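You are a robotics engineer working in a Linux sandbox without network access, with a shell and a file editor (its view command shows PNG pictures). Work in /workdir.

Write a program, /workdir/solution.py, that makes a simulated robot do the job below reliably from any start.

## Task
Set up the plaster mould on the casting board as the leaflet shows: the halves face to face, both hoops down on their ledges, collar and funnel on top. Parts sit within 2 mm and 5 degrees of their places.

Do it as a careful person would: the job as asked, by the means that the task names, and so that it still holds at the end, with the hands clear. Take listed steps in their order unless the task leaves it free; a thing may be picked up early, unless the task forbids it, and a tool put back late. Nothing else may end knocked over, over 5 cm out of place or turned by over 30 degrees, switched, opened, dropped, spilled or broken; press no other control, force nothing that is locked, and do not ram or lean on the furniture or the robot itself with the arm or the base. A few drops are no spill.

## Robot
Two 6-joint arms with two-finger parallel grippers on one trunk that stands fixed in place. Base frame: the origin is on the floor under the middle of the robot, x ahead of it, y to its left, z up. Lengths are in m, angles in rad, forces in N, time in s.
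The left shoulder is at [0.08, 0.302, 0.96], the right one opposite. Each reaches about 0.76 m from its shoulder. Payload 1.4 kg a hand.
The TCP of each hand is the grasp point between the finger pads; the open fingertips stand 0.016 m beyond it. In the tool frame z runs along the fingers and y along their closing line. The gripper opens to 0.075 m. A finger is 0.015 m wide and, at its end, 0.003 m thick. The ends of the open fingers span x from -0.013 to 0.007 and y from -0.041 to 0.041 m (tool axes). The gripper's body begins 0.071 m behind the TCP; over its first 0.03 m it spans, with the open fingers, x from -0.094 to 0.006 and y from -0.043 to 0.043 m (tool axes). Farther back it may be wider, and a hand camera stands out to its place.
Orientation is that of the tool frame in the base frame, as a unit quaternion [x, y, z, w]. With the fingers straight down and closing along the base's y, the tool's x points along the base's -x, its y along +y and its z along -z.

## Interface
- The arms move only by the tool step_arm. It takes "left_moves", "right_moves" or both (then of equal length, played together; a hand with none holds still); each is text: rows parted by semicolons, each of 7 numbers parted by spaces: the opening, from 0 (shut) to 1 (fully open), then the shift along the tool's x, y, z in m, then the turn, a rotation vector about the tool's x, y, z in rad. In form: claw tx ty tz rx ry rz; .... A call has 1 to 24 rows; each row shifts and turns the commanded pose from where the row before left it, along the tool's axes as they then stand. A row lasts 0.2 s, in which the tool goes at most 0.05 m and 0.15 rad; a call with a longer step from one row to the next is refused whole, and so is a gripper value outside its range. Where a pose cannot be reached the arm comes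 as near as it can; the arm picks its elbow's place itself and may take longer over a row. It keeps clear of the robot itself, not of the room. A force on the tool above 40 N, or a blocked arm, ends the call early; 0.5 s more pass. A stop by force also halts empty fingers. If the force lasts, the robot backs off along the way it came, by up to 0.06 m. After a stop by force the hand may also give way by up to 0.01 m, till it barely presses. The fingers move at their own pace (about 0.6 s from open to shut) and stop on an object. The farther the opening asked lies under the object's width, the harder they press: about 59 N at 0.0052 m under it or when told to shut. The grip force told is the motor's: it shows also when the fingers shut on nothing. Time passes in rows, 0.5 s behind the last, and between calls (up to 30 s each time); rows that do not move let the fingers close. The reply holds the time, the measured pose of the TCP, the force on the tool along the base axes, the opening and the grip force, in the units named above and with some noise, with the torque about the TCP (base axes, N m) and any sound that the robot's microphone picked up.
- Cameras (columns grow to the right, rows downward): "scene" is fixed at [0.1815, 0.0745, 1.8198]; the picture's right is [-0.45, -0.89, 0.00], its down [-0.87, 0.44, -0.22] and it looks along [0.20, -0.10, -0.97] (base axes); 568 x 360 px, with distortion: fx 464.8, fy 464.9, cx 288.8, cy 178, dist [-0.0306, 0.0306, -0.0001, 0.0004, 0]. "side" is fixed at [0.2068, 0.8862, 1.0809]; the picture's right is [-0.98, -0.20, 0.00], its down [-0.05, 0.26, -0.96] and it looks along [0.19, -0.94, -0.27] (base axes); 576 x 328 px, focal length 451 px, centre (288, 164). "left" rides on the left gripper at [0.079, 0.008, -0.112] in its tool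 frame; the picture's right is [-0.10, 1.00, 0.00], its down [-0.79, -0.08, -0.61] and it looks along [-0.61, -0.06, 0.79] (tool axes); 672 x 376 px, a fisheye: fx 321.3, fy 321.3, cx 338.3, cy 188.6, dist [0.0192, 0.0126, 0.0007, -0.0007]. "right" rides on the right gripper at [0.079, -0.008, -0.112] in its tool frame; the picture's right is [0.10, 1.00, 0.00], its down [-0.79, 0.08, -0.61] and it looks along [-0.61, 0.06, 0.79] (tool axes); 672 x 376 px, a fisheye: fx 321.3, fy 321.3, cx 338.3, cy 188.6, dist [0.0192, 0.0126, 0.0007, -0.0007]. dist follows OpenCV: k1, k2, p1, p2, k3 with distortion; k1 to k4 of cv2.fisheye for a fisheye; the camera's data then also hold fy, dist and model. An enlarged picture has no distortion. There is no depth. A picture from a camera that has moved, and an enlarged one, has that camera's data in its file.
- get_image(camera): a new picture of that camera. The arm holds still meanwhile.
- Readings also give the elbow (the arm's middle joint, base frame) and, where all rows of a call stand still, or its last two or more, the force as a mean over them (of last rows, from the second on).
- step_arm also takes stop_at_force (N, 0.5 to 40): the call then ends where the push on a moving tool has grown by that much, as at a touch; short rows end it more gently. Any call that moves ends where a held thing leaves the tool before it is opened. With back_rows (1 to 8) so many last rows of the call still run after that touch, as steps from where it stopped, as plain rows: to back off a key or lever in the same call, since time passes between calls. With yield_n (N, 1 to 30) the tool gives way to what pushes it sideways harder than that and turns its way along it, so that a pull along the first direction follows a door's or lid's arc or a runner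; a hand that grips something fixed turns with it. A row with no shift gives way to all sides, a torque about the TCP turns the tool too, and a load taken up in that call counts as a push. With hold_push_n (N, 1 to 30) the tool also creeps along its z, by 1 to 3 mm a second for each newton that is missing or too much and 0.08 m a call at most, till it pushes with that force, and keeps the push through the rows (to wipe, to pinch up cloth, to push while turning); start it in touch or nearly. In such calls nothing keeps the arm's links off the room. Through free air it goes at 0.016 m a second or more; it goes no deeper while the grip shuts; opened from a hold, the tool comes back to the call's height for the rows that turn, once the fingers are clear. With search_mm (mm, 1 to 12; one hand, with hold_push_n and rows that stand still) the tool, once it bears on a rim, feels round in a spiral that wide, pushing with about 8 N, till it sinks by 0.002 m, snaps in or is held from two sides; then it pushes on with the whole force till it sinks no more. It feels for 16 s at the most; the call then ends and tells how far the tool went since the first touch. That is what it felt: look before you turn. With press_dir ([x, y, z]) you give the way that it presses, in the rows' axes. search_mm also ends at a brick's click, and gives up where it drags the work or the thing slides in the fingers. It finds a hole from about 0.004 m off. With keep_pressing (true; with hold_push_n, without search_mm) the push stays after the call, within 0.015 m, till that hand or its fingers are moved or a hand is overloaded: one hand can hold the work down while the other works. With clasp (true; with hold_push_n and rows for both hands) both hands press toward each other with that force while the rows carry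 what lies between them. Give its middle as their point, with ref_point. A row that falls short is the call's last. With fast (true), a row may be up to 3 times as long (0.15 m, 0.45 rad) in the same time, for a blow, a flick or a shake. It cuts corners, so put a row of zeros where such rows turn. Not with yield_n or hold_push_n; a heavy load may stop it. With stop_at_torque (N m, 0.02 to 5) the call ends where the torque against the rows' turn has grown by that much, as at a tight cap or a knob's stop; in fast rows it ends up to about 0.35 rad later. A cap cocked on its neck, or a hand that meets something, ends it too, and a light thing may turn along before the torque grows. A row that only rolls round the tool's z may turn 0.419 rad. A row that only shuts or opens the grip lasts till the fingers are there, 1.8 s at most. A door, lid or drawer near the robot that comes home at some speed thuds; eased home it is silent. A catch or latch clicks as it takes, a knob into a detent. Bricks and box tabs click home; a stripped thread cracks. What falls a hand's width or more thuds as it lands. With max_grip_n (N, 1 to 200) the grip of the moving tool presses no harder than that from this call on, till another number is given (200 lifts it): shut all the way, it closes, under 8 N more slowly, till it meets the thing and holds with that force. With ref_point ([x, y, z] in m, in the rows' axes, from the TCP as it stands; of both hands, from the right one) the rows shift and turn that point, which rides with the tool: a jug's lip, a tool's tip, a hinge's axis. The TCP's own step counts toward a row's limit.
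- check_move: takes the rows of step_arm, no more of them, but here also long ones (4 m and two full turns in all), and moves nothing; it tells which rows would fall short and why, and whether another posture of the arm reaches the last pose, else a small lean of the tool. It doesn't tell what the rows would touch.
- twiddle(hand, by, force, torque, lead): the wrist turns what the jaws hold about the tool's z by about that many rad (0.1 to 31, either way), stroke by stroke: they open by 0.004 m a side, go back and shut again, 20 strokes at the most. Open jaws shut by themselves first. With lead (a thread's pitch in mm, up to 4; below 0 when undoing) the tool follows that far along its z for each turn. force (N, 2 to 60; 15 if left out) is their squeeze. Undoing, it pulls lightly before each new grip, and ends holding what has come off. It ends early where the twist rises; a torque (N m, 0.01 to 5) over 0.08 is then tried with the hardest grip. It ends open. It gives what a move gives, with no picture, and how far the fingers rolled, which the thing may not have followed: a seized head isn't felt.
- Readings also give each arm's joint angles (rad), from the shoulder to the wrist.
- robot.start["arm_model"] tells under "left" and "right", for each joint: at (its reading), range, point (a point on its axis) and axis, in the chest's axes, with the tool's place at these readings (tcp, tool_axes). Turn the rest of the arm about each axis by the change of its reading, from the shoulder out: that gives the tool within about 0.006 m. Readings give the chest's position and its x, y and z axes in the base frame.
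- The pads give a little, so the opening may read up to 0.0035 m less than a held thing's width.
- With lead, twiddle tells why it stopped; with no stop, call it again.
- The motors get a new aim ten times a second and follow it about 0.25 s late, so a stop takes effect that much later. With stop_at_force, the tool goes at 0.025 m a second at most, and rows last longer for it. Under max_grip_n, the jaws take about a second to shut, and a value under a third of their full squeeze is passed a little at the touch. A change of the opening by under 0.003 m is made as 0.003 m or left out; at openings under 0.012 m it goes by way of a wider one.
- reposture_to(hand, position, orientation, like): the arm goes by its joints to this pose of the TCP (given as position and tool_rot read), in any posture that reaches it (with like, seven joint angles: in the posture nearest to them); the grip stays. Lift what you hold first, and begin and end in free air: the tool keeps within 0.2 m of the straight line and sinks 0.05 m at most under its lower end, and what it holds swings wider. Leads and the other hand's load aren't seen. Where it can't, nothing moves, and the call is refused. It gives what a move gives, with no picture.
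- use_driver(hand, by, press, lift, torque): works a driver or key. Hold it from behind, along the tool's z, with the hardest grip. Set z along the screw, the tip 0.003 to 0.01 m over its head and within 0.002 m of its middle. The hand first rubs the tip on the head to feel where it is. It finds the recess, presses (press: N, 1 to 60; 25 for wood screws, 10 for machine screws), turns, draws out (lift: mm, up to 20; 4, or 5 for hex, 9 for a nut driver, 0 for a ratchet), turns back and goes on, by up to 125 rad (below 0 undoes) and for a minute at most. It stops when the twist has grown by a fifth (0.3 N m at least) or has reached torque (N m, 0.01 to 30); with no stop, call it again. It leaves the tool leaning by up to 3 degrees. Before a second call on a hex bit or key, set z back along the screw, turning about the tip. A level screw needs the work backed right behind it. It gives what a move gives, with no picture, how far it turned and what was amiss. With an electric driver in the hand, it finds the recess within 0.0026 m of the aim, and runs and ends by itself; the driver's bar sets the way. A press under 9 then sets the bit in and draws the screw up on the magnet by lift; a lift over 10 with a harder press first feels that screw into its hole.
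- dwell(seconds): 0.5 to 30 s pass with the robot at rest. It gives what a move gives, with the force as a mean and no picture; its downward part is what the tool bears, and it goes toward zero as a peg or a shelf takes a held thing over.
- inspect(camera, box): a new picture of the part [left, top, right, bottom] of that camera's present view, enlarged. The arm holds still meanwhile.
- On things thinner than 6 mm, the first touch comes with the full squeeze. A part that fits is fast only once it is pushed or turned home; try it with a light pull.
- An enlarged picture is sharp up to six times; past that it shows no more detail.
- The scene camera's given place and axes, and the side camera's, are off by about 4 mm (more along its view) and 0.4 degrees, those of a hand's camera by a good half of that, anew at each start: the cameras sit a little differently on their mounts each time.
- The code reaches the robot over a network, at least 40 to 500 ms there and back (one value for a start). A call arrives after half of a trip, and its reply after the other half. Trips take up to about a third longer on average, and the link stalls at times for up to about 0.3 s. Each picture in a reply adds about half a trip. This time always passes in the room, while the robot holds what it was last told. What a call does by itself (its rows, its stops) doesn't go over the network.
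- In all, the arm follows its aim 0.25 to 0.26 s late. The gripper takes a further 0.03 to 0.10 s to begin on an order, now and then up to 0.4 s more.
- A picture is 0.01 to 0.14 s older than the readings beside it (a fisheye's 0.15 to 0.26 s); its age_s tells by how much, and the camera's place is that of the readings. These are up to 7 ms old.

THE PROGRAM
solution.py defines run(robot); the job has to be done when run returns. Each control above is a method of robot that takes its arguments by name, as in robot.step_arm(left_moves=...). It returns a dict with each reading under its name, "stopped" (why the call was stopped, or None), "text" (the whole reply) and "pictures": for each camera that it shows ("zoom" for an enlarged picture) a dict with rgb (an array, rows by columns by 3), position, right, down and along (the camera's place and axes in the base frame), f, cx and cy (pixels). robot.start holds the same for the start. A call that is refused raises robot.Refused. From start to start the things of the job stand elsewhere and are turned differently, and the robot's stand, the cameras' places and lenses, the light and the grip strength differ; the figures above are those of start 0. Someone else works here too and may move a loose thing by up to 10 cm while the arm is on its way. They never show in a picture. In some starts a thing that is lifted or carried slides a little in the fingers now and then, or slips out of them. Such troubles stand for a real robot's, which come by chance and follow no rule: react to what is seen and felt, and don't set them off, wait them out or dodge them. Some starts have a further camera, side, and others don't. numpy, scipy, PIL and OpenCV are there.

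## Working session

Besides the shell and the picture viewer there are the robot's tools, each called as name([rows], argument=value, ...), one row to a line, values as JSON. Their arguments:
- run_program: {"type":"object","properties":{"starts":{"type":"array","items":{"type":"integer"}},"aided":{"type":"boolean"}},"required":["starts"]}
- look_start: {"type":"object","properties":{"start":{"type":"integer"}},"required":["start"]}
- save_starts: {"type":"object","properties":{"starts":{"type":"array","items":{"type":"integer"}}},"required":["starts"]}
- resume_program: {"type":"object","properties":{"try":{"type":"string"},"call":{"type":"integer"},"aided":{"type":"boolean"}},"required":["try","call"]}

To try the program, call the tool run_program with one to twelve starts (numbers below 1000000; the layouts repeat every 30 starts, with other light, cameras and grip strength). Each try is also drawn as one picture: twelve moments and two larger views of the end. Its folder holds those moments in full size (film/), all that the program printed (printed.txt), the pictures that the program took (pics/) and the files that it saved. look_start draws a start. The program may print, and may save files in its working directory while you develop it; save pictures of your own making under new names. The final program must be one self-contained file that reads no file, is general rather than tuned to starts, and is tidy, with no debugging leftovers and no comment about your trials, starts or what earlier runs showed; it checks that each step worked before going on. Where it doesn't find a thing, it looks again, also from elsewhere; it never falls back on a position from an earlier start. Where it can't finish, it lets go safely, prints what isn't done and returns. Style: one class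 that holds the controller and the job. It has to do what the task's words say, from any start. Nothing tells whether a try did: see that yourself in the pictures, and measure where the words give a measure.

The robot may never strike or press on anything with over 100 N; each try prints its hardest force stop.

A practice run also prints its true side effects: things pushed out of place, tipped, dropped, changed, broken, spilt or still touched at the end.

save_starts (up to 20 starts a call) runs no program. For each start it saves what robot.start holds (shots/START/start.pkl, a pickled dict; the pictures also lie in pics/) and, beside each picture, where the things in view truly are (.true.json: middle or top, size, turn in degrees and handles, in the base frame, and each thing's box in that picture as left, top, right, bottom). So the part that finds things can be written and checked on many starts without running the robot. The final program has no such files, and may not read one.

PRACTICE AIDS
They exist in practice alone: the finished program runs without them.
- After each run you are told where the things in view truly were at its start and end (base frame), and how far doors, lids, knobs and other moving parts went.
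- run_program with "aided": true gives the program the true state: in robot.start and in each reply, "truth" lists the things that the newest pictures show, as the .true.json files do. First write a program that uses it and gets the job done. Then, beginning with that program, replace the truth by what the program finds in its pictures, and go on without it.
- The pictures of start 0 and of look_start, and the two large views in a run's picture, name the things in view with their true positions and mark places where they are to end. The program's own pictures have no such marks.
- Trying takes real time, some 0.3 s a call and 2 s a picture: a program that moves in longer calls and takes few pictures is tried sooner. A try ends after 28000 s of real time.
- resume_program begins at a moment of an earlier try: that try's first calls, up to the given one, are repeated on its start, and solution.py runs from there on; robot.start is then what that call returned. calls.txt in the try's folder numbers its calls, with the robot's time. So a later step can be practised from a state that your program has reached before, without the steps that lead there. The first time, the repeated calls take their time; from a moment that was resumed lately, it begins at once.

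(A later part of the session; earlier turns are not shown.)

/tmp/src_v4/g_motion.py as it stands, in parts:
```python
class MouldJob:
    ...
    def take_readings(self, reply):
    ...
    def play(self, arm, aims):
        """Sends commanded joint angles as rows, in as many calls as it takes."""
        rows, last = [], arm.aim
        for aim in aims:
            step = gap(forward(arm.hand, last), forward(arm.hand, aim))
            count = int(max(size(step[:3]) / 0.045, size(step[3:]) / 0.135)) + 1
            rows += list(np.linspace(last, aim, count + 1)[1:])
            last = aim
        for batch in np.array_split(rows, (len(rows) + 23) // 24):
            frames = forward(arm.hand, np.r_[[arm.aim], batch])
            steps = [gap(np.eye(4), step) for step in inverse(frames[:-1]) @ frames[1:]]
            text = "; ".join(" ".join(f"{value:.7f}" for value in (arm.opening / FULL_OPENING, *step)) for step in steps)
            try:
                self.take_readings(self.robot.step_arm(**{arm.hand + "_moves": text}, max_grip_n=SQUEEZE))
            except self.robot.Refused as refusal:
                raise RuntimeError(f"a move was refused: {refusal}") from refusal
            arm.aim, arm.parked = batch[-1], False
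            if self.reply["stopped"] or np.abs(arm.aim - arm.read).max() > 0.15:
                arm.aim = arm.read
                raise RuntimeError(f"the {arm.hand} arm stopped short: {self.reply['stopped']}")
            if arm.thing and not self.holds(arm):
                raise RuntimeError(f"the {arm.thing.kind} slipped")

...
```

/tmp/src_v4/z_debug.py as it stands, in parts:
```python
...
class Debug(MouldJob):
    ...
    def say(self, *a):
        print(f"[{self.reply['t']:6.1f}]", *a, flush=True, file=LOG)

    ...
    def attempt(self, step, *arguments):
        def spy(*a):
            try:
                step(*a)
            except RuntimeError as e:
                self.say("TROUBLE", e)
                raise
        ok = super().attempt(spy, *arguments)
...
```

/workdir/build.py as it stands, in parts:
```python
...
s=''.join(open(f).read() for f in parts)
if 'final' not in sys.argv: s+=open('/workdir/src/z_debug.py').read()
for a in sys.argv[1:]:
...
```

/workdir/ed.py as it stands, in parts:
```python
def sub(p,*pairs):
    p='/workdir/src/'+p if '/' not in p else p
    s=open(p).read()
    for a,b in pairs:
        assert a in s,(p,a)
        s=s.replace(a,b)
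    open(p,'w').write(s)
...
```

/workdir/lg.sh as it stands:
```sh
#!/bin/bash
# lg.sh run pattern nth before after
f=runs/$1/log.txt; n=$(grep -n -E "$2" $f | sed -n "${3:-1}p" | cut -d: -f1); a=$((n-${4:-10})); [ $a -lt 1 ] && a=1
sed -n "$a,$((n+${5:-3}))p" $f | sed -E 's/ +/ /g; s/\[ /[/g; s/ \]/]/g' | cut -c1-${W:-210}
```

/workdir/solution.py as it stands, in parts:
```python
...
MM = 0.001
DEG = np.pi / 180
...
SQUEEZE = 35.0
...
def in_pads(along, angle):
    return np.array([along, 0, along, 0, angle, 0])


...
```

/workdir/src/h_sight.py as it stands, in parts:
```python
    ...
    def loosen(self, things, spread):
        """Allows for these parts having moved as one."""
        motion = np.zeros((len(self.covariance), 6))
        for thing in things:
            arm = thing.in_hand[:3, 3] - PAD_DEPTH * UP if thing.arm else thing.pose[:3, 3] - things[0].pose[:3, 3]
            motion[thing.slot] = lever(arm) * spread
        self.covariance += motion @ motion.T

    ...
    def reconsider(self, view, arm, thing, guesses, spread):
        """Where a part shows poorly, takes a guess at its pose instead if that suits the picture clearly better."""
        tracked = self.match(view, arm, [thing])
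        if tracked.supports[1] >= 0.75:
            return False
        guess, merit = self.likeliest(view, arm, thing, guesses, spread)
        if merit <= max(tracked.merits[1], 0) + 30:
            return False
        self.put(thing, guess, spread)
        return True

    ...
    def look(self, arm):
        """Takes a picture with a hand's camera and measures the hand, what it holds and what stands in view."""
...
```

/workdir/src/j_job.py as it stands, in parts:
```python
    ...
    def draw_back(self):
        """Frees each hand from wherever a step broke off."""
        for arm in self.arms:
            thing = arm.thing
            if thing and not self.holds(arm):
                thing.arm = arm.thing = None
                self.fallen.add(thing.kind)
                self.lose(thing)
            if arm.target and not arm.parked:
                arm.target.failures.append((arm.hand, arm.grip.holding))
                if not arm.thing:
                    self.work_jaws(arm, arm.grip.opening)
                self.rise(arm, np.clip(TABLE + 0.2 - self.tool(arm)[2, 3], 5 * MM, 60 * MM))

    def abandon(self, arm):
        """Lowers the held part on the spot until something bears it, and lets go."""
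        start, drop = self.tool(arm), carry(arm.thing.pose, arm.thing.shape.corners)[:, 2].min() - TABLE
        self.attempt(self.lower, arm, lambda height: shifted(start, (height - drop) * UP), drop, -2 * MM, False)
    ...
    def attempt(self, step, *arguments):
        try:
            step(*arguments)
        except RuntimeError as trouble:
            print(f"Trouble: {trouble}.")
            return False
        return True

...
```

```bash
cd /workdir && W=230 ./lg.sh 028_start58 "TROUBLE deliberate" 2 0 80
```

```text
[521.2] TROUBLE deliberate drop
[521.2] ^^^ widths [0.0749, 0.0] tool [[0.229, 0.511, 1.068], [0.443, 0.144, 0.877]]
[534.4] adopt funnel [0.441, 0.176] -174 tilt 0 rest [-0.9 0. 0.5]
[534.4] adopt board [0.518, -0.085] 93 tilt 0 rest [0. 0. 1.]
[534.4] SURVEY 90 easel (array([0.73, -0.07]), -86) clutter []
[534.4] board 0.518 -0.085 93; holder 0.401 -0.198 -1; foot 0.518 -0.085 93; half 0.519 -0.108 -87; half 0.517 -0.060 93; blue 0.518 -0.084 -87; red 0.518 -0.085 94; collar 0.518 -0.083 93; funnel 0.462 0.178 -174
[534.4] PLAN funnel left cost 14.3 lean 8 width 52 grip [-6.47 0. 46.7] spot None 0.2s
[543.3] look#91 1.0s tool [0.51 -0.08 0.13 -0.03 -0.1 0.02] doubt 2.2 board:42/0.93 funnel:112/0.79
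[543.3] settle 2.5 -> 2.5 in 0 [-1.66 1.81 0.86 0.24 -0.2 0.]
[546.2] look#92 1.0s tool [-0.16 -0.04 -0.15 0.01 0.03 -0.03] doubt 2.1 board:26/0.90 funnel:113/0.84
[546.2] settle 1.7 -> 1.7 in 0 [-1.04 1.14 -1.71 0.33 -0.13 0.08]
[551.7] lower 24->0 (-1.0 1.2 -1.1) (1.5 -0.3 0.9) (-0.7 0.3 -0.6) (-0.5 0.1 -0.8) [0.09 0.15 -0.08] j3 1.76
[552.8] look#93 0.9s tool [0.11 -0.09 0.08 -0.01 -0.03 -0.] doubt 2.1 funnel:115/0.69
[552.8] settle 0.8 -> 0.8 in 0 [-0.59 0.23 -1.02 0.29 0.3 -0.14]
[559.4] likeliest funnel merit 77 guess [1]
[559.4] look#94 1.6s tool [0.09 -0.01 0.1 0.01 -0.03 0.] doubt 2.1 board:31/0.91 funnel*:81/0.94 slid [-5.45 -0.26 0.53 -0.26 -11.42 -0.46]
[559.4] picked width 49.7 force 31.2 in-hand off [-4.53 -0.26 1.69 -0.26 -11.14 -0.46]
[559.4] PLACE funnel 11
[568.8] look#95 1.3s tool [0.24 0.38 -0.43 0.02 0.06 0.07] doubt 1.3 board:27/0.86 red:33/0.47 collar:71/0.86 funnel*:79/0.82 slid [-0.02 0.01 0.37 -0.04 0.32 -0.08]
[570.4] settle 3.1 -> 1.8 in 1 [0.04 -1.66 1.26 0.02 0.31 -0.1]
[573.0] lower 32->18 (-1.6 1.6 -2.5) (0.7 0.9 0.6) [0.15 -0.31 0.13] j3 0.88
[574.1] look#96 1.3s tool [0.06 0.17 -0.14 0.01 0.04 0.02] doubt 1.2 board:23/0.73 red:22/0.60 collar:63/0.85 funnel*:76/0.86 slid [-0. 0.03 0.18 -0.03 0.17 -0.06]
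[577.7] settle 1.2 -> 0.8 in 3 [0.62 0.18 -0.9 0.14 -0.36 0.08]
[578.8] look#97 1.3s tool [0.02 -0.08 0.06 -0.01 -0.02 -0.01] doubt 1.1 board:24/0.77 red:27/0.53 collar:65/0.85 funnel*:79/0.82 slid [0.01 0.03 0.1 -0.03 0.11 -0.04]
[583.0] lower 18->2 (1.2 -0.2 1.2) (0.8 0.0 -3.2) (-0.5 1.2 -8.1) [0.78 0.39 0.25] j3 0.91
[583.0] TROUBLE the funnel caught on its way down
[583.0] ^^^ widths [0.0497, 0.0735] tool [[0.521, -0.071, 0.936], [0.236, -0.512, 1.072]]
[584.2] PLACE funnel 11
[586.6] look#98 1.4s tool [0.09 0.11 0.33 -0.02 -0.04 0.02] doubt 1.2 board:38/0.82 red:16/0.42 collar:64/0.82 funnel*:82/0.80 slid [0.02 0.03 0.07 -0.03 0.09 -0.04]
[589.2] settle 2.6 -> 3.9 in 2 [2.43 -1.06 6.88 -0.46 -1.04 0.22]
[591.4] lower 32->18 (0.7 -0.8 1.6) (0.7 -0.6 0.1) [-0.07 -0.01 -0.1] j3 0.90
[593.6] CREPT [-0.15 0.05 -3.45 0.09 0.35 -0.03] j3 0.90
[593.6] look#99 2.0s tool [-0.31 -0.02 -3.64 0.09 0.38 -0.05] doubt 1.2 board:20/0.70 red:43/0.04 collar:70/0.85 funnel*:80/0.86 slid [-0.01 0.02 0.07 -0.03 0.06 -0.03]
[597.2] settle 2.3 -> 1.6 in 3 [-1.23 0.75 -1.43 -0. 0.4 -0.47]
[598.3] look#100 1.5s tool [0.02 0.08 -0.17 0.03 0.03 0.02] doubt 1.1 board:30/0.78 red:35/0.01 collar:59/0.81 funnel*:81/0.80 slid [0.01 0.02 0.03 -0.02 0.05 -0.02]
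[601.7] settle 1.5 -> 1.9 in 3 [1.52 -0.96 0.21 -0.57 -0.21 -0.3]
[602.8] look#101 1.4s tool [0.01 -0.05 0.19 -0.02 -0.03 -0.01] doubt 1.1 board:23/0.69 red:44/0.03 collar:70/0.84 funnel*:81/0.80 slid [0.03 0.02 0.02 -0.03 0.04 -0.02]
[606.2] settle 1.8 -> 0.7 in 3 [0.41 -0.47 0.45 -0.41 -0.03 -0.28]
[610.1] lower 18->2 (-2.0 0.5 1.0) (-1.0 1.5 -4.0) (-0.7 2.2 -8.1) [1.28 0.67 0.48] j3 0.91
[610.1] TROUBLE the funnel caught on its way down
[610.1] ^^^ widths [0.0497, 0.0735] tool [[0.521, -0.072, 0.936], [0.236, -0.512, 1.072]]
[611.3] PLACE funnel 11
[613.6] look#102 1.3s tool [-0.03 0.01 -0.17 0.02 0.04 0.] doubt 1.3 board:30/0.88 red:38/0.00 collar:40/0.84 funnel*:80/0.81 slid [-0.01 0.02 0.05 -0.01 0.03 -0.03]
[613.6] settle 2.0 -> 2.0 in 0 [0.91 -1.75 0.53 0.02 0.01 -0.24]
[616.4] lower 32->18 (-1.1 -0.2 0.5) (0.8 -0.3 0.8) [-0.2 -0.39 0.15] j3 0.86
[617.5] look#103 1.4s tool [-0.01 0.12 -0.11 0. 0.01 0.01] doubt 1.2 board:24/0.77 red:35/0.04 collar:67/0.84 funnel*:82/0.80 slid [0.02 0.02 0.03 -0.02 0.05 -0.03]
[621.6] lower 18->2 (0.9 -1.0 0.9) (-0.2 0.4 -3.2) (-0.5 2.1 -8.3) [1.63 0.57 0.44] j3 0.91
[621.6] TROUBLE the funnel caught on its way down
[621.6] ^^^ widths [0.0497, 0.0735] tool [[0.521, -0.072, 0.936], [0.236, -0.512, 1.072]]
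[622.9] SET DOWN funnel [0.415, 0.04] -135
[631.3] look#104 1.2s tool [-0.06 0.13 -0.32 0.07 0. -0.01] doubt 1.0 board:98/0.89 foot:35/0.86 half:44/0.72 blue:98/0.93 funnel*:83/0.92 slid [-0.1 0. 0.04 -0.01 -0.05 -0.]
[636.7] lower 30->4 (-0.7 0.4 2.0) (-0.4 0.6 -0.5) (0.4 -0.7 1.3) (0.1 -0.0 -0.1) [-0. -0.02 -0.15] j3 1.46
[636.7] settle 0.2 -> 0.2 in 0 [0.13 -0.02 -0.12 -0. -0.02 -0.15]
[637.9] lower 4->-2 (0.6 -0.3 -1.8) [-0.08 -0.18 0.06] j3 1.47
[642.8] look#105 1.1s tool [0.68 0.24 0.14 -0. -0.12 0.07] doubt 0.9 board:71/0.86 foot:41/0.86 half:52/0.80 blue:135/0.84 red:49/0.90 funnel:127/0.81
[642.8] PLAN funnel left cost 2.7 lean -13 width 52 grip [-5.74 -1.54 47.35] spot None 0.4s
[653.2] look#106 1.3s tool [-0.24 -0.09 -0.69 0.08 0.13 0.01] doubt 0.8 board:154/0.94 foot:66/0.95 half:27/0.86 half:31/0.90 blue:127/0.98 funnel:142/0.94
[653.2] settle 1.1 -> 1.1 in 0 [0.46 -1. 0.3 -0.22 -0.24 -0.2]
[656.4] look#107 1.0s tool [0.26 0.19 0.08 0.03 -0.04 0.01] doubt 0.8 board:111/0.96 foot:82/0.96 half:26/0.90 funnel:139/0.97
[656.4] settle 0.9 -> 0.9 in 0 [0.36 -0.77 -0.9 -0.09 -0.01 -0.23]
[661.7] lower 24->0 (0.6 -0.5 0.2) (-0.8 0.7 -1.2) (0.1 0.9 0.5) (0.4 -0.0 0.5) [-0.08 -0.05 0.05] j3 1.75
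[662.8] look#108 1.1s tool [-0.01 0.19 -0.32 0.07 0.02 0.] doubt 0.7 board:191/0.98 funnel:134/0.93
[662.8] settle 0.5 -> 0.5 in 0 [0.38 -0.23 0.71 -0.18 -0.04 0.07]
[669.2] look#109 1.3s tool [0.25 0.44 -0.06 0.02 -0.02 0.09] doubt 0.8 board:129/0.97 foot:52/0.95 half:32/0.91 blue:30/0.91 funnel*:111/0.96 slid [0.36 -0.36 0.07 0.3 0.65 -0.38]
[669.2] picked width 51.1 force 30.6 in-hand off [0.76 -0.36 -1.77 0.3 0.52 -0.38]
[669.2] PLACE funnel 14
[677.9] look#110 1.2s tool [0.31 -0.21 0.48 -0.09 -0.07 0.] doubt 0.7 half:60/0.95 half:25/0.89 red:71/0.95 collar:215/0.96 funnel*:104/0.95 slid [-0.09 -0.04 0.11 -0.03 0.03 -0.01]
[677.9] settle 2.0 -> 2.0 in 0 [1.84 -0.19 1.54 -0.26 -0.48 -0.14]
[680.8] lower 32->18 (0.3 -0.8 -0.4) (-0.3 -0.0 -1.1) [0.05 0.19 -0.08] j3 1.24
[682.0] look#111 1.2s tool [0.14 -0.1 0.36 -0.04 -0.06 0.] doubt 0.6 half:72/0.96 half:50/0.94 red:106/0.96 collar:229/0.95 funnel*:108/0.95 slid [-0.04 -0.01 0.09 -0.01 -0.01 0.]
[685.9] lower 18->2 (-1.5 0.4 -0.0) (-1.0 0.6 -0.2) (-1.8 0.7 1.5) [0.31 0.44 -0.05] j3 1.29
[687.0] look#112 1.7s tool [-0.04 0.04 -0. 0.02 0.01 0.02] doubt 0.6 half:84/0.96 half:88/0.96 blue:52/0.93 red:217/0.97 collar:232/0.97 funnel*:86/0.97 slid [-0.01 0. -0.04 -0.01 0.12 -0.]
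[690.4] settle 2.0 -> 1.0 in 3 [-0.48 0.45 1.6 0.44 -0.02 -0.47]
[691.5] look#113 1.2s tool [0.04 -0.06 0.18 0.01 -0.04 -0.] doubt 0.6 half:85/0.96 half:89/0.96 blue:53/0.93 red:222/0.97 collar:228/0.97 funnel*:76/0.96 slid [0.02 0.01 -0.01 -0. 0.01 -0.01]
[695.0] settle 1.1 -> 0.5 in 3 [0.15 -0.06 0.89 0.36 -0.03 -0.37]
[698.2] released at [-0.13 -0.1 0.61 -0.22 -0.29 0.37]
[699.3] look#114 1.0s tool [0.18 -0.02 0.55 -0.01 -0.08 -0.03] doubt 0.7 half:43/0.93 red:47/0.93 collar:173/0.98 funnel:102/0.89
[699.3] likeliest funnel merit 89 guess [1]
[699.3] seat check 107/0.89 [-0.18 -0.14 0. 0. 0. 0.32]
[699.3] SEATED funnel
```

```bash
cd /workdir && python3 - <<'EOF'
import sys; sys.path.insert(0,'/workdir')
from ed import *
sub('h_sight.py',('if merit <= max(tracked.merits[1], 0) + 30:','if merit <= max(tracked.merits[1], 10) + 8 + 0.15 * tracked.counts[1]:'))
sub('j_job.py',('''5 * MM, 60 * MM))
''','''5 * MM, 60 * MM))
            if arm.thing and not arm.parked:
                self.loosen([arm.thing], in_pads(3 * MM, 4 * DEG))
                self.look(arm)
'''),
('"""Frees each hand from wherever a step broke off."""','"""Frees each hand from wherever a step broke off, and looks how what it still holds now sits in it."""'),
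('except RuntimeError as trouble:','except (RuntimeError, ValueError, self.robot.Refused) as trouble:'))
sub('g_motion.py',('''            try:
                self.take_readings(self.robot.step_arm(**{arm.hand + "_moves": text}, max_grip_n=SQUEEZE))
            except self.robot.Refused as refusal:
                raise RuntimeError(f"a move was refused: {refusal}") from refusal
''','''            self.take_readings(self.robot.step_arm(**{arm.hand + "_moves": text}, max_grip_n=SQUEEZE))
'''))
sub('z_debug.py',('''            except RuntimeError as e:
                self.say("TROUBLE", e)
''','''            except Exception as e:
                self.say("TROUBLE", e, "" if isinstance(e, RuntimeError) else traceback.format_exc())
'''))
EOF
python3 build.py && python3 -c "import solution" && awk 'length>125' solution.py | wc -l
```

```text
1999 lines
48
```

run_program(starts=[70])

```text
start 70: the program ran to its end; ended at 685 s after 420 calls; force stops 0; side effects: none; picture: runs/029_start70/film.png
truly, at the start (base frame, m): casting board middle [0.478, 0.03, 0.763], turned -123.0 degrees; plaster mould foot middle [0.317, 0.213, 0.763], turned -147.0 degrees; plaster mould half middle [0.509, -0.159, 0.793], turned -129.0 degrees; plaster mould half middle [0.31, -0.016, 0.793], turned -32.0 degrees; blue mould hoop middle [0.424, 0.21, 0.757], turned -91.0 degrees; red mould hoop middle [0.527, 0.193, 0.757], turned 75.0 degrees; plaster mould collar middle [0.399, -0.2, 0.76], turned 176.0 degrees; yellow funnel middle [0.298, -0.12, 0.781], turned -102.0 degrees; funnel holder middle [0.298, -0.12, 0.76], turned -102.0 degrees; plaster mould leaflet middle [0.725, -0.023, 0.883], turned -90.0 degrees
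truly, at the end (base frame, m): casting board middle [0.478, 0.03, 0.763], turned -123.0 degrees; plaster mould foot middle [0.478, 0.031, 0.783], turned 57.0 degrees; plaster mould half middle [0.465, 0.01, 0.833], turned -123.0 degrees; plaster mould half middle [0.491, 0.051, 0.833], turned 57.0 degrees; blue mould hoop middle [0.478, 0.03, 0.815], turned -123.0 degrees; red mould hoop middle [0.478, 0.03, 0.849], turned -123.0 degrees; plaster mould collar middle [0.478, 0.031, 0.88], turned -123.0 degrees; yellow funnel middle [0.477, 0.031, 0.9], turned -67.0 degrees
Trouble: the foot isn't where it was.
Trouble: the blue didn't go home.
Trouble: the funnel caught on its way down.
The mould is set up.
```

run_program(starts=[71,72,73,74,75,77,78,79,80,81,82,83])

```text
start 71: the program ran to its end; ended at 417 s after 296 calls; force stops 0; side effects: none; picture: runs/030_start71/film.png
truly, at the start (base frame, m): casting board middle [0.427, -0.021, 0.763], turned -89.0 degrees; plaster mould foot middle [0.298, 0.027, 0.763], turned -7.0 degrees; plaster mould half middle [0.542, -0.046, 0.793], turned -1.0 degrees; plaster mould half middle [0.429, -0.2, 0.793], turned -51.0 degrees; blue mould hoop middle [0.394, 0.139, 0.757], turned 146.0 degrees; red mould hoop middle [0.519, 0.123, 0.757], turned -135.0 degrees; plaster mould collar middle [0.313, -0.253, 0.76], turned -24.0 degrees; yellow funnel middle [0.331, -0.162, 0.781], turned -104.0 degrees; funnel holder middle [0.331, -0.162, 0.76], turned -104.0 degrees; plaster mould leaflet middle [0.693, -0.096, 0.883], turned -89.0 degrees
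truly, at the end (base frame, m): casting board middle [0.427, -0.021, 0.763], turned -89.0 degrees; plaster mould foot middle [0.427, -0.021, 0.783], turned 91.0 degrees; plaster mould half middle [0.428, -0.045, 0.833], turned -89.0 degrees; plaster mould half middle [0.427, 0.003, 0.833], turned 91.0 degrees; blue mould hoop middle [0.427, -0.021, 0.815], turned 91.0 degrees; red mould hoop middle [0.427, -0.021, 0.849], turned 91.0 degrees; plaster mould collar middle [0.427, -0.021, 0.88], turned 91.0 degrees; yellow funnel middle [0.426, -0.021, 0.9], turned -23.0 degrees
Trouble: the half isn't where it was.
The mould is set up.

start 72: the program ran to its end; ended at 647 s after 364 calls; force stops 0; side effects: none; picture: runs/030_start72/film.png
truly, at the start (base frame, m): casting board middle [0.497, 0.103, 0.763], turned -68.0 degrees; plaster mould foot middle [0.427, 0.275, 0.763], turned 85.0 degrees; plaster mould half middle [0.45, -0.154, 0.793], turned -161.0 degrees; plaster mould half middle [0.615, -0.167, 0.793], turned -153.0 degrees; blue mould hoop middle [0.357, 0.123, 0.757], turned -99.0 degrees; red mould hoop middle [0.539, 0.321, 0.757], turned -129.0 degrees; plaster mould collar middle [0.47, -0.056, 0.76], turned -162.0 degrees; yellow funnel middle [0.363, -0.053, 0.781], turned -102.0 degrees; funnel holder middle [0.363, -0.053, 0.76], turned -102.0 degrees; plaster mould leaflet middle [0.752, 0.134, 0.883], turned -85.0 degrees
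truly, at the end (base frame, m): casting board middle [0.497, 0.103, 0.763], turned -68.0 degrees; plaster mould foot middle [0.497, 0.103, 0.783], turned -68.0 degrees; plaster mould half middle [0.506, 0.081, 0.833], turned -68.0 degrees; plaster mould half middle [0.488, 0.125, 0.833], turned 112.0 degrees; blue mould hoop middle [0.497, 0.103, 0.815], turned -68.0 degrees; red mould hoop middle [0.497, 0.104, 0.849], turned 112.0 degrees; plaster mould collar middle [0.496, 0.103, 0.88], turned 112.0 degrees; yellow funnel middle [0.496, 0.104, 0.9], turned -71.0 degrees
Trouble: the foot isn't where it was.
Trouble: the left arm stopped short: stopped in row 8 (left hand): the held thing left the tool; the commanded pose is now the measured one.
The mould is set up.

start 73: the program ran to its end; ended at 527 s after 363 calls; force stops 0; side effects: none; picture: runs/030_start73/film.png
truly, at the start (base frame, m): casting board middle [0.563, 0.16, 0.763], turned 91.0 degrees; plaster mould foot middle [0.381, 0.31, 0.763], turned 77.0 degrees; plaster mould half middle [0.52, -0.068, 0.793], turned -150.0 degrees; plaster mould half middle [0.624, -0.06, 0.793], turned -91.0 degrees; blue mould hoop middle [0.483, 0.32, 0.757], turned -93.0 degrees; red mould hoop middle [0.615, 0.307, 0.757], turned -79.0 degrees; plaster mould collar middle [0.417, 0.177, 0.76], turned -167.0 degrees; yellow funnel middle [0.404, 0.013, 0.781], turned -68.0 degrees; funnel holder middle [0.404, 0.013, 0.76], turned -68.0 degrees
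truly, at the end (base frame, m): casting board middle [0.563, 0.16, 0.763], turned 91.0 degrees; plaster mould foot middle [0.563, 0.159, 0.783], turned 91.0 degrees; plaster mould half middle [0.661, 0.198, 0.785], turned 93.0 degrees; plaster mould half middle [0.672, 0.129, 0.784], turned -92.0 degrees; blue mould hoop middle [0.397, 0.5, 0.757], turned -60.0 degrees; red mould hoop middle [0.615, 0.307, 0.757], turned -79.0 degrees; plaster mould collar middle [0.417, 0.177, 0.76], turned -167.0 degrees; yellow funnel middle [0.404, 0.013, 0.781], turned -68.0 degrees
Trouble: the half isn't where it was.
Trouble: the half faces another way than it seemed.
Trouble: the half couldn't be lined up.
Trouble: the half couldn't be lined up.
Trouble: the half couldn't be lined up.
Trouble: the left arm stopped short: None.
Trouble: the left arm stopped short: None.
Trouble: the half isn't where it was.
Trouble: no arm can bring the half to its seat.
Trouble: no arm can bring the half to its seat.
Trouble: no arm can bring the half to its seat.
Trouble: no arm can bring the half to its seat.
Trouble: no arm can bring the half to its seat.
Trouble: no arm can bring the half to its seat.
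Trouble: no arm can bring the half to its seat.
Trouble: no arm can bring the half to its seat.
Trouble: no arm can bring the half to its seat.
Trouble: no arm can bring the half to its seat.
Trouble: no arm can bring the half to its seat.
Trouble: no arm can bring the half to its seat.
Trouble: no arm can bring the half to its seat.
Trouble: no arm can bring the half to its seat.
Trouble: no arm can bring the half to its seat.
Not set up: half, blue, red, collar, funnel.

start 74: the program ran to its end; ended at 526 s after 392 calls; force stops 0; side effects: none; picture: runs/030_start74/film.png
truly, at the start (base frame, m): casting board middle [0.453, 0.025, 0.763], turned 29.0 degrees; plaster mould foot middle [0.375, 0.205, 0.763], turned -37.0 degrees; plaster mould half middle [0.476, -0.141, 0.793], turned 36.0 degrees; plaster mould half middle [0.576, -0.248, 0.793], turned 135.0 degrees; blue mould hoop middle [0.294, 0.036, 0.757], turned -107.0 degrees; red mould hoop middle [0.516, 0.198, 0.757], turned -121.0 degrees; plaster mould collar middle [0.398, -0.202, 0.76], turned 91.0 degrees; yellow funnel middle [0.301, -0.205, 0.781], turned -92.0 degrees; funnel holder middle [0.301, -0.205, 0.76], turned -92.0 degrees
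truly, at the end (base frame, m): casting board middle [0.453, 0.025, 0.763], turned 29.0 degrees; plaster mould foot middle [0.453, 0.025, 0.783], turned 29.0 degrees; plaster mould half middle [0.474, 0.037, 0.833], turned 29.0 degrees; plaster mould half middle [0.433, 0.014, 0.833], turned -151.0 degrees; blue mould hoop middle [0.453, 0.025, 0.815], turned -151.0 degrees; red mould hoop middle [0.454, 0.025, 0.849], turned -151.0 degrees; plaster mould collar middle [0.453, 0.025, 0.88], turned 29.0 degrees; yellow funnel middle [0.453, 0.024, 0.9], turned 25.0 degrees; funnel holder middle [0.301, -0.205, 0.76], turned -92.0 degrees
Trouble: the foot caught on its way down.
Trouble: the foot caught on its way down.
Trouble: the funnel caught on its way down.
The mould is set up.

start 75: the program ran to its end; ended at 455 s after 332 calls; force stops 0; side effects: none; picture: runs/030_start75/film.png
truly, at the start (base frame, m): casting board middle [0.469, -0.075, 0.763], turned -159.0 degrees; plaster mould foot middle [0.337, 0.194, 0.763], turned 75.0 degrees; plaster mould half middle [0.381, -0.32, 0.793], turned -84.0 degrees; plaster mould half middle [0.319, 0.038, 0.793], turned -156.0 degrees; blue mould hoop middle [0.522, 0.079, 0.757], turned -128.0 degrees; red mould hoop middle [0.474, 0.227, 0.757], turned -57.0 degrees; plaster mould collar middle [0.474, -0.213, 0.76], turned 152.0 degrees; yellow funnel middle [0.321, -0.151, 0.781], turned -54.0 degrees; funnel holder middle [0.321, -0.151, 0.76], turned -54.0 degrees
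truly, at the end (base frame, m): casting board middle [0.469, -0.075, 0.763], turned -159.0 degrees; plaster mould foot middle [0.469, -0.075, 0.783], turned 20.0 degrees; plaster mould half middle [0.492, -0.067, 0.833], turned 21.0 degrees; plaster mould half middle [0.447, -0.083, 0.833], turned -160.0 degrees; blue mould hoop middle [0.469, -0.075, 0.815], turned -159.0 degrees; red mould hoop middle [0.469, -0.076, 0.849], turned 21.0 degrees; plaster mould collar middle [0.469, -0.075, 0.88], turned -160.0 degrees; yellow funnel middle [0.469, -0.076, 0.9], turned 38.0 degrees
Trouble: the left arm can't reach that far.
The mould is set up.

start 77: the program ran to its end; ended at 516 s after 363 calls; force stops 0; side effects: none; picture: runs/030_start77/film.png
truly, at the start (base frame, m): casting board middle [0.375, 0.048, 0.763], turned -109.0 degrees; plaster mould foot middle [0.277, 0.257, 0.763], turned -97.0 degrees; plaster mould half middle [0.482, -0.092, 0.793], turned -167.0 degrees; plaster mould half middle [0.381, -0.172, 0.793], turned -81.0 degrees; blue mould hoop middle [0.367, 0.229, 0.757], turned -86.0 degrees; red mould hoop middle [0.482, 0.314, 0.757], turned -164.0 degrees; plaster mould collar middle [0.25, -0.009, 0.76], turned -88.0 degrees; yellow funnel middle [0.277, -0.12, 0.781], turned -78.0 degrees; funnel holder middle [0.277, -0.12, 0.76], turned -78.0 degrees
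truly, at the end (base frame, m): casting board middle [0.375, 0.048, 0.763], turned -109.0 degrees; plaster mould foot middle [0.374, 0.048, 0.783], turned -109.0 degrees; plaster mould half middle [0.367, 0.026, 0.833], turned -108.0 degrees; plaster mould half middle [0.382, 0.071, 0.833], turned 72.0 degrees; blue mould hoop middle [0.375, 0.048, 0.815], turned 71.0 degrees; red mould hoop middle [0.375, 0.049, 0.849], turned 72.0 degrees; plaster mould collar middle [0.374, 0.048, 0.88], turned -109.0 degrees; yellow funnel middle [0.374, 0.049, 0.9], turned -40.0 degrees; brass thumb nut middle [0.52, 0.567, 0.757], turned 90.0 degrees
Trouble: the right arm stopped short: stopped in row 8 (right hand): the held thing left the tool; the commanded pose is now the measured one.
Trouble: the blue isn't where it was.
Trouble: the blue caught on its way down.
The mould is set up.

start 78: the program ran to its end; ended at 793 s after 513 calls; force stops 0; side effects: none; picture: runs/030_start78/film.png
truly, at the start (base frame, m): casting board middle [0.606, 0.141, 0.763], turned -70.0 degrees; plaster mould foot middle [0.517, 0.457, 0.763], turned -73.0 degrees; plaster mould half middle [0.468, 0.094, 0.793], turned -179.0 degrees; plaster mould half middle [0.566, -0.004, 0.793], turned -19.0 degrees; blue mould hoop middle [0.583, 0.331, 0.757], turned -93.0 degrees; red mould hoop middle [0.425, 0.24, 0.757], turned 99.0 degrees; plaster mould collar middle [0.476, -0.127, 0.76], turned 131.0 degrees; yellow funnel middle [0.418, 0.001, 0.781], turned -64.0 degrees; funnel holder middle [0.418, 0.001, 0.76], turned -64.0 degrees
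truly, at the end (base frame, m): casting board middle [0.606, 0.141, 0.763], turned -70.0 degrees; plaster mould foot middle [0.606, 0.14, 0.783], turned -70.0 degrees; plaster mould half middle [0.598, 0.163, 0.833], turned 110.0 degrees; plaster mould half middle [0.614, 0.118, 0.833], turned -70.0 degrees; blue mould hoop middle [0.606, 0.14, 0.815], turned 110.0 degrees; red mould hoop middle [0.606, 0.14, 0.849], turned 110.0 degrees; plaster mould collar middle [0.605, 0.14, 0.88], turned 110.0 degrees; yellow funnel middle [0.605, 0.141, 0.9], turned -73.0 degrees
Trouble: the blue isn't where it was.
Trouble: the board isn't where it was.
Trouble: the board isn't where it was.
Trouble: the left arm stopped short: None.
The mould is set up.

start 79: the program ran to its end; ended at 480 s after 363 calls; force stops 0; side effects: none; picture: runs/030_start79/film.png
truly, at the start (base frame, m): casting board middle [0.383, 0.034, 0.763], turned -180.0 degrees; plaster mould foot middle [0.302, 0.183, 0.763], turned 150.0 degrees; plaster mould half middle [0.642, -0.262, 0.793], turned 55.0 degrees; plaster mould half middle [0.553, -0.179, 0.793], turned -167.0 degrees; blue mould hoop middle [0.445, 0.233, 0.757], turned 168.0 degrees; red mould hoop middle [0.57, 0.176, 0.757], turned 61.0 degrees; plaster mould collar middle [0.43, -0.212, 0.76], turned -104.0 degrees; yellow funnel middle [0.322, -0.133, 0.781], turned -106.0 degrees; funnel holder middle [0.322, -0.133, 0.76], turned -106.0 degrees
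truly, at the end (base frame, m): casting board middle [0.383, 0.034, 0.763], turned -180.0 degrees; plaster mould foot middle [0.383, 0.033, 0.783], turned -180.0 degrees; plaster mould half middle [0.407, 0.033, 0.833], turned 0.0 degrees; plaster mould half middle [0.359, 0.033, 0.833], turned -180.0 degrees; blue mould hoop middle [0.383, 0.033, 0.815], turned -180.0 degrees; red mould hoop middle [0.383, 0.033, 0.849], turned 0.0 degrees; plaster mould collar middle [0.383, 0.033, 0.88], turned -179.0 degrees; yellow funnel middle [0.383, 0.033, 0.9], turned -170.0 degrees
Trouble: the half isn't where it was.
Trouble: the half caught on its way down.
Trouble: the half caught on its way down.
The mould is set up.

start 80: the program ran to its end; ended at 567 s after 348 calls; force stops 0; side effects: none; picture: runs/030_start80/film.png
truly, at the start (base frame, m): casting board middle [0.467, 0.125, 0.763], turned -93.0 degrees; plaster mould foot middle [0.324, 0.368, 0.763], turned 89.0 degrees; plaster mould half middle [0.404, -0.13, 0.793], turned -88.0 degrees; plaster mould half middle [0.435, -0.01, 0.793], turned -139.0 degrees; blue mould hoop middle [0.553, 0.311, 0.757], turned 45.0 degrees; red mould hoop middle [0.338, 0.187, 0.757], turned -118.0 degrees; plaster mould collar middle [0.559, -0.03, 0.76], turned -153.0 degrees; yellow funnel middle [0.299, -0.013, 0.781], turned -101.0 degrees; funnel holder middle [0.299, -0.013, 0.76], turned -101.0 degrees
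truly, at the end (base frame, m): casting board middle [0.466, 0.125, 0.763], turned -93.0 degrees; plaster mould foot middle [0.466, 0.125, 0.783], turned -93.0 degrees; plaster mould half middle [0.467, 0.149, 0.833], turned 87.0 degrees; plaster mould half middle [0.464, 0.101, 0.833], turned -93.0 degrees; blue mould hoop middle [0.466, 0.125, 0.815], turned -93.0 degrees; red mould hoop middle [0.466, 0.126, 0.849], turned 87.0 degrees; plaster mould collar middle [0.465, 0.126, 0.88], turned 87.0 degrees; yellow funnel middle [0.465, 0.125, 0.9], turned -9.0 degrees
Trouble: the red caught on its way down.
Trouble: the right arm stopped short: stopped in row 5 (right hand): the held thing left the tool; the commanded pose is now the measured one.
The mould is set up.

start 81: the program ran to its end; ended at 663 s after 388 calls; force stops 0; side effects: none; picture: runs/030_start81/film.png
truly, at the start (base frame, m): casting board middle [0.494, 0.065, 0.763], turned -80.0 degrees; plaster mould foot middle [0.339, 0.32, 0.763], turned 70.0 degrees; plaster mould half middle [0.533, -0.172, 0.793], turned -38.0 degrees; plaster mould half middle [0.353, 0.056, 0.793], turned -125.0 degrees; blue mould hoop middle [0.494, 0.366, 0.757], turned 99.0 degrees; red mould hoop middle [0.528, 0.246, 0.757], turned -81.0 degrees; plaster mould collar middle [0.447, -0.083, 0.76], turned 78.0 degrees; yellow funnel middle [0.357, -0.088, 0.781], turned -110.0 degrees; funnel holder middle [0.357, -0.088, 0.76], turned -110.0 degrees; plaster mould leaflet middle [0.758, 0.183, 0.883], turned -101.0 degrees
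truly, at the end (base frame, m): casting board middle [0.494, 0.065, 0.763], turned -80.0 degrees; plaster mould foot middle [0.495, 0.065, 0.783], turned -80.0 degrees; plaster mould half middle [0.491, 0.088, 0.833], turned 99.0 degrees; plaster mould half middle [0.498, 0.041, 0.833], turned -81.0 degrees; blue mould hoop middle [0.494, 0.065, 0.815], turned 99.0 degrees; red mould hoop middle [0.494, 0.065, 0.849], turned -81.0 degrees; plaster mould collar middle [0.494, 0.064, 0.88], turned 99.0 degrees; yellow funnel middle [0.494, 0.065, 0.9], turned -80.0 degrees
Trouble: the half isn't where it was.
Trouble: the half isn't where it was.
Trouble: the half isn't where it was.
The mould is set up.

start 82: the program ran to its end; ended at 654 s after 461 calls; force stops 0; side effects: none; picture: runs/030_start82/film.png
truly, at the start (base frame, m): casting board middle [0.651, 0.073, 0.763], turned 5.0 degrees; plaster mould foot middle [0.475, 0.128, 0.763], turned -176.0 degrees; plaster mould half middle [0.464, 0.041, 0.793], turned -155.0 degrees; plaster mould half middle [0.623, -0.109, 0.793], turned -64.0 degrees; blue mould hoop middle [0.494, 0.296, 0.757], turned 156.0 degrees; red mould hoop middle [0.691, 0.268, 0.757], turned -142.0 degrees; plaster mould collar middle [0.524, -0.161, 0.76], turned 21.0 degrees; yellow funnel middle [0.484, -0.063, 0.781], turned -75.0 degrees; funnel holder middle [0.484, -0.063, 0.76], turned -75.0 degrees
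truly, at the end (base frame, m): casting board middle [0.651, 0.073, 0.763], turned 5.0 degrees; plaster mould foot middle [0.651, 0.073, 0.783], turned -175.0 degrees; plaster mould half middle [0.627, 0.071, 0.833], turned -175.0 degrees; plaster mould half middle [0.675, 0.075, 0.833], turned 4.0 degrees; blue mould hoop middle [0.651, 0.073, 0.815], turned -176.0 degrees; red mould hoop middle [0.651, 0.073, 0.849], turned -175.0 degrees; plaster mould collar middle [0.65, 0.074, 0.88], turned 4.0 degrees; yellow funnel middle [0.65, 0.074, 0.9], turned -60.0 degrees
Trouble: the blue caught on its way down.
Trouble: the blue caught on its way down.
The mould is set up.

start 83: the program ran to its end; ended at 500 s after 335 calls; force stops 0; side effects: none; picture: runs/030_start83/film.png
truly, at the start (base frame, m): casting board middle [0.425, -0.027, 0.763], turned -98.0 degrees; plaster mould foot middle [0.312, 0.147, 0.763], turned -109.0 degrees; plaster mould half middle [0.299, -0.004, 0.793], turned -159.0 degrees; plaster mould half middle [0.48, -0.206, 0.793], turned -156.0 degrees; blue mould hoop middle [0.412, 0.13, 0.757], turned -76.0 degrees; red mould hoop middle [0.513, 0.161, 0.757], turned -102.0 degrees; plaster mould collar middle [0.377, -0.262, 0.76], turned 82.0 degrees; yellow funnel middle [0.295, -0.161, 0.781], turned -89.0 degrees; funnel holder middle [0.295, -0.161, 0.76], turned -89.0 degrees; plaster mould leaflet middle [0.701, -0.056, 0.883], turned -92.0 degrees
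truly, at the end (base frame, m): casting board middle [0.425, -0.027, 0.763], turned -98.0 degrees; plaster mould foot middle [0.425, -0.027, 0.783], turned -98.0 degrees; plaster mould half middle [0.421, -0.051, 0.833], turned -98.0 degrees; plaster mould half middle [0.428, -0.003, 0.833], turned 82.0 degrees; blue mould hoop middle [0.425, -0.027, 0.815], turned -98.0 degrees; red mould hoop middle [0.425, -0.027, 0.849], turned -98.0 degrees; plaster mould collar middle [0.424, -0.027, 0.88], turned 82.0 degrees; yellow funnel middle [0.424, -0.028, 0.9], turned 5.0 degrees
The mould is set up.
```

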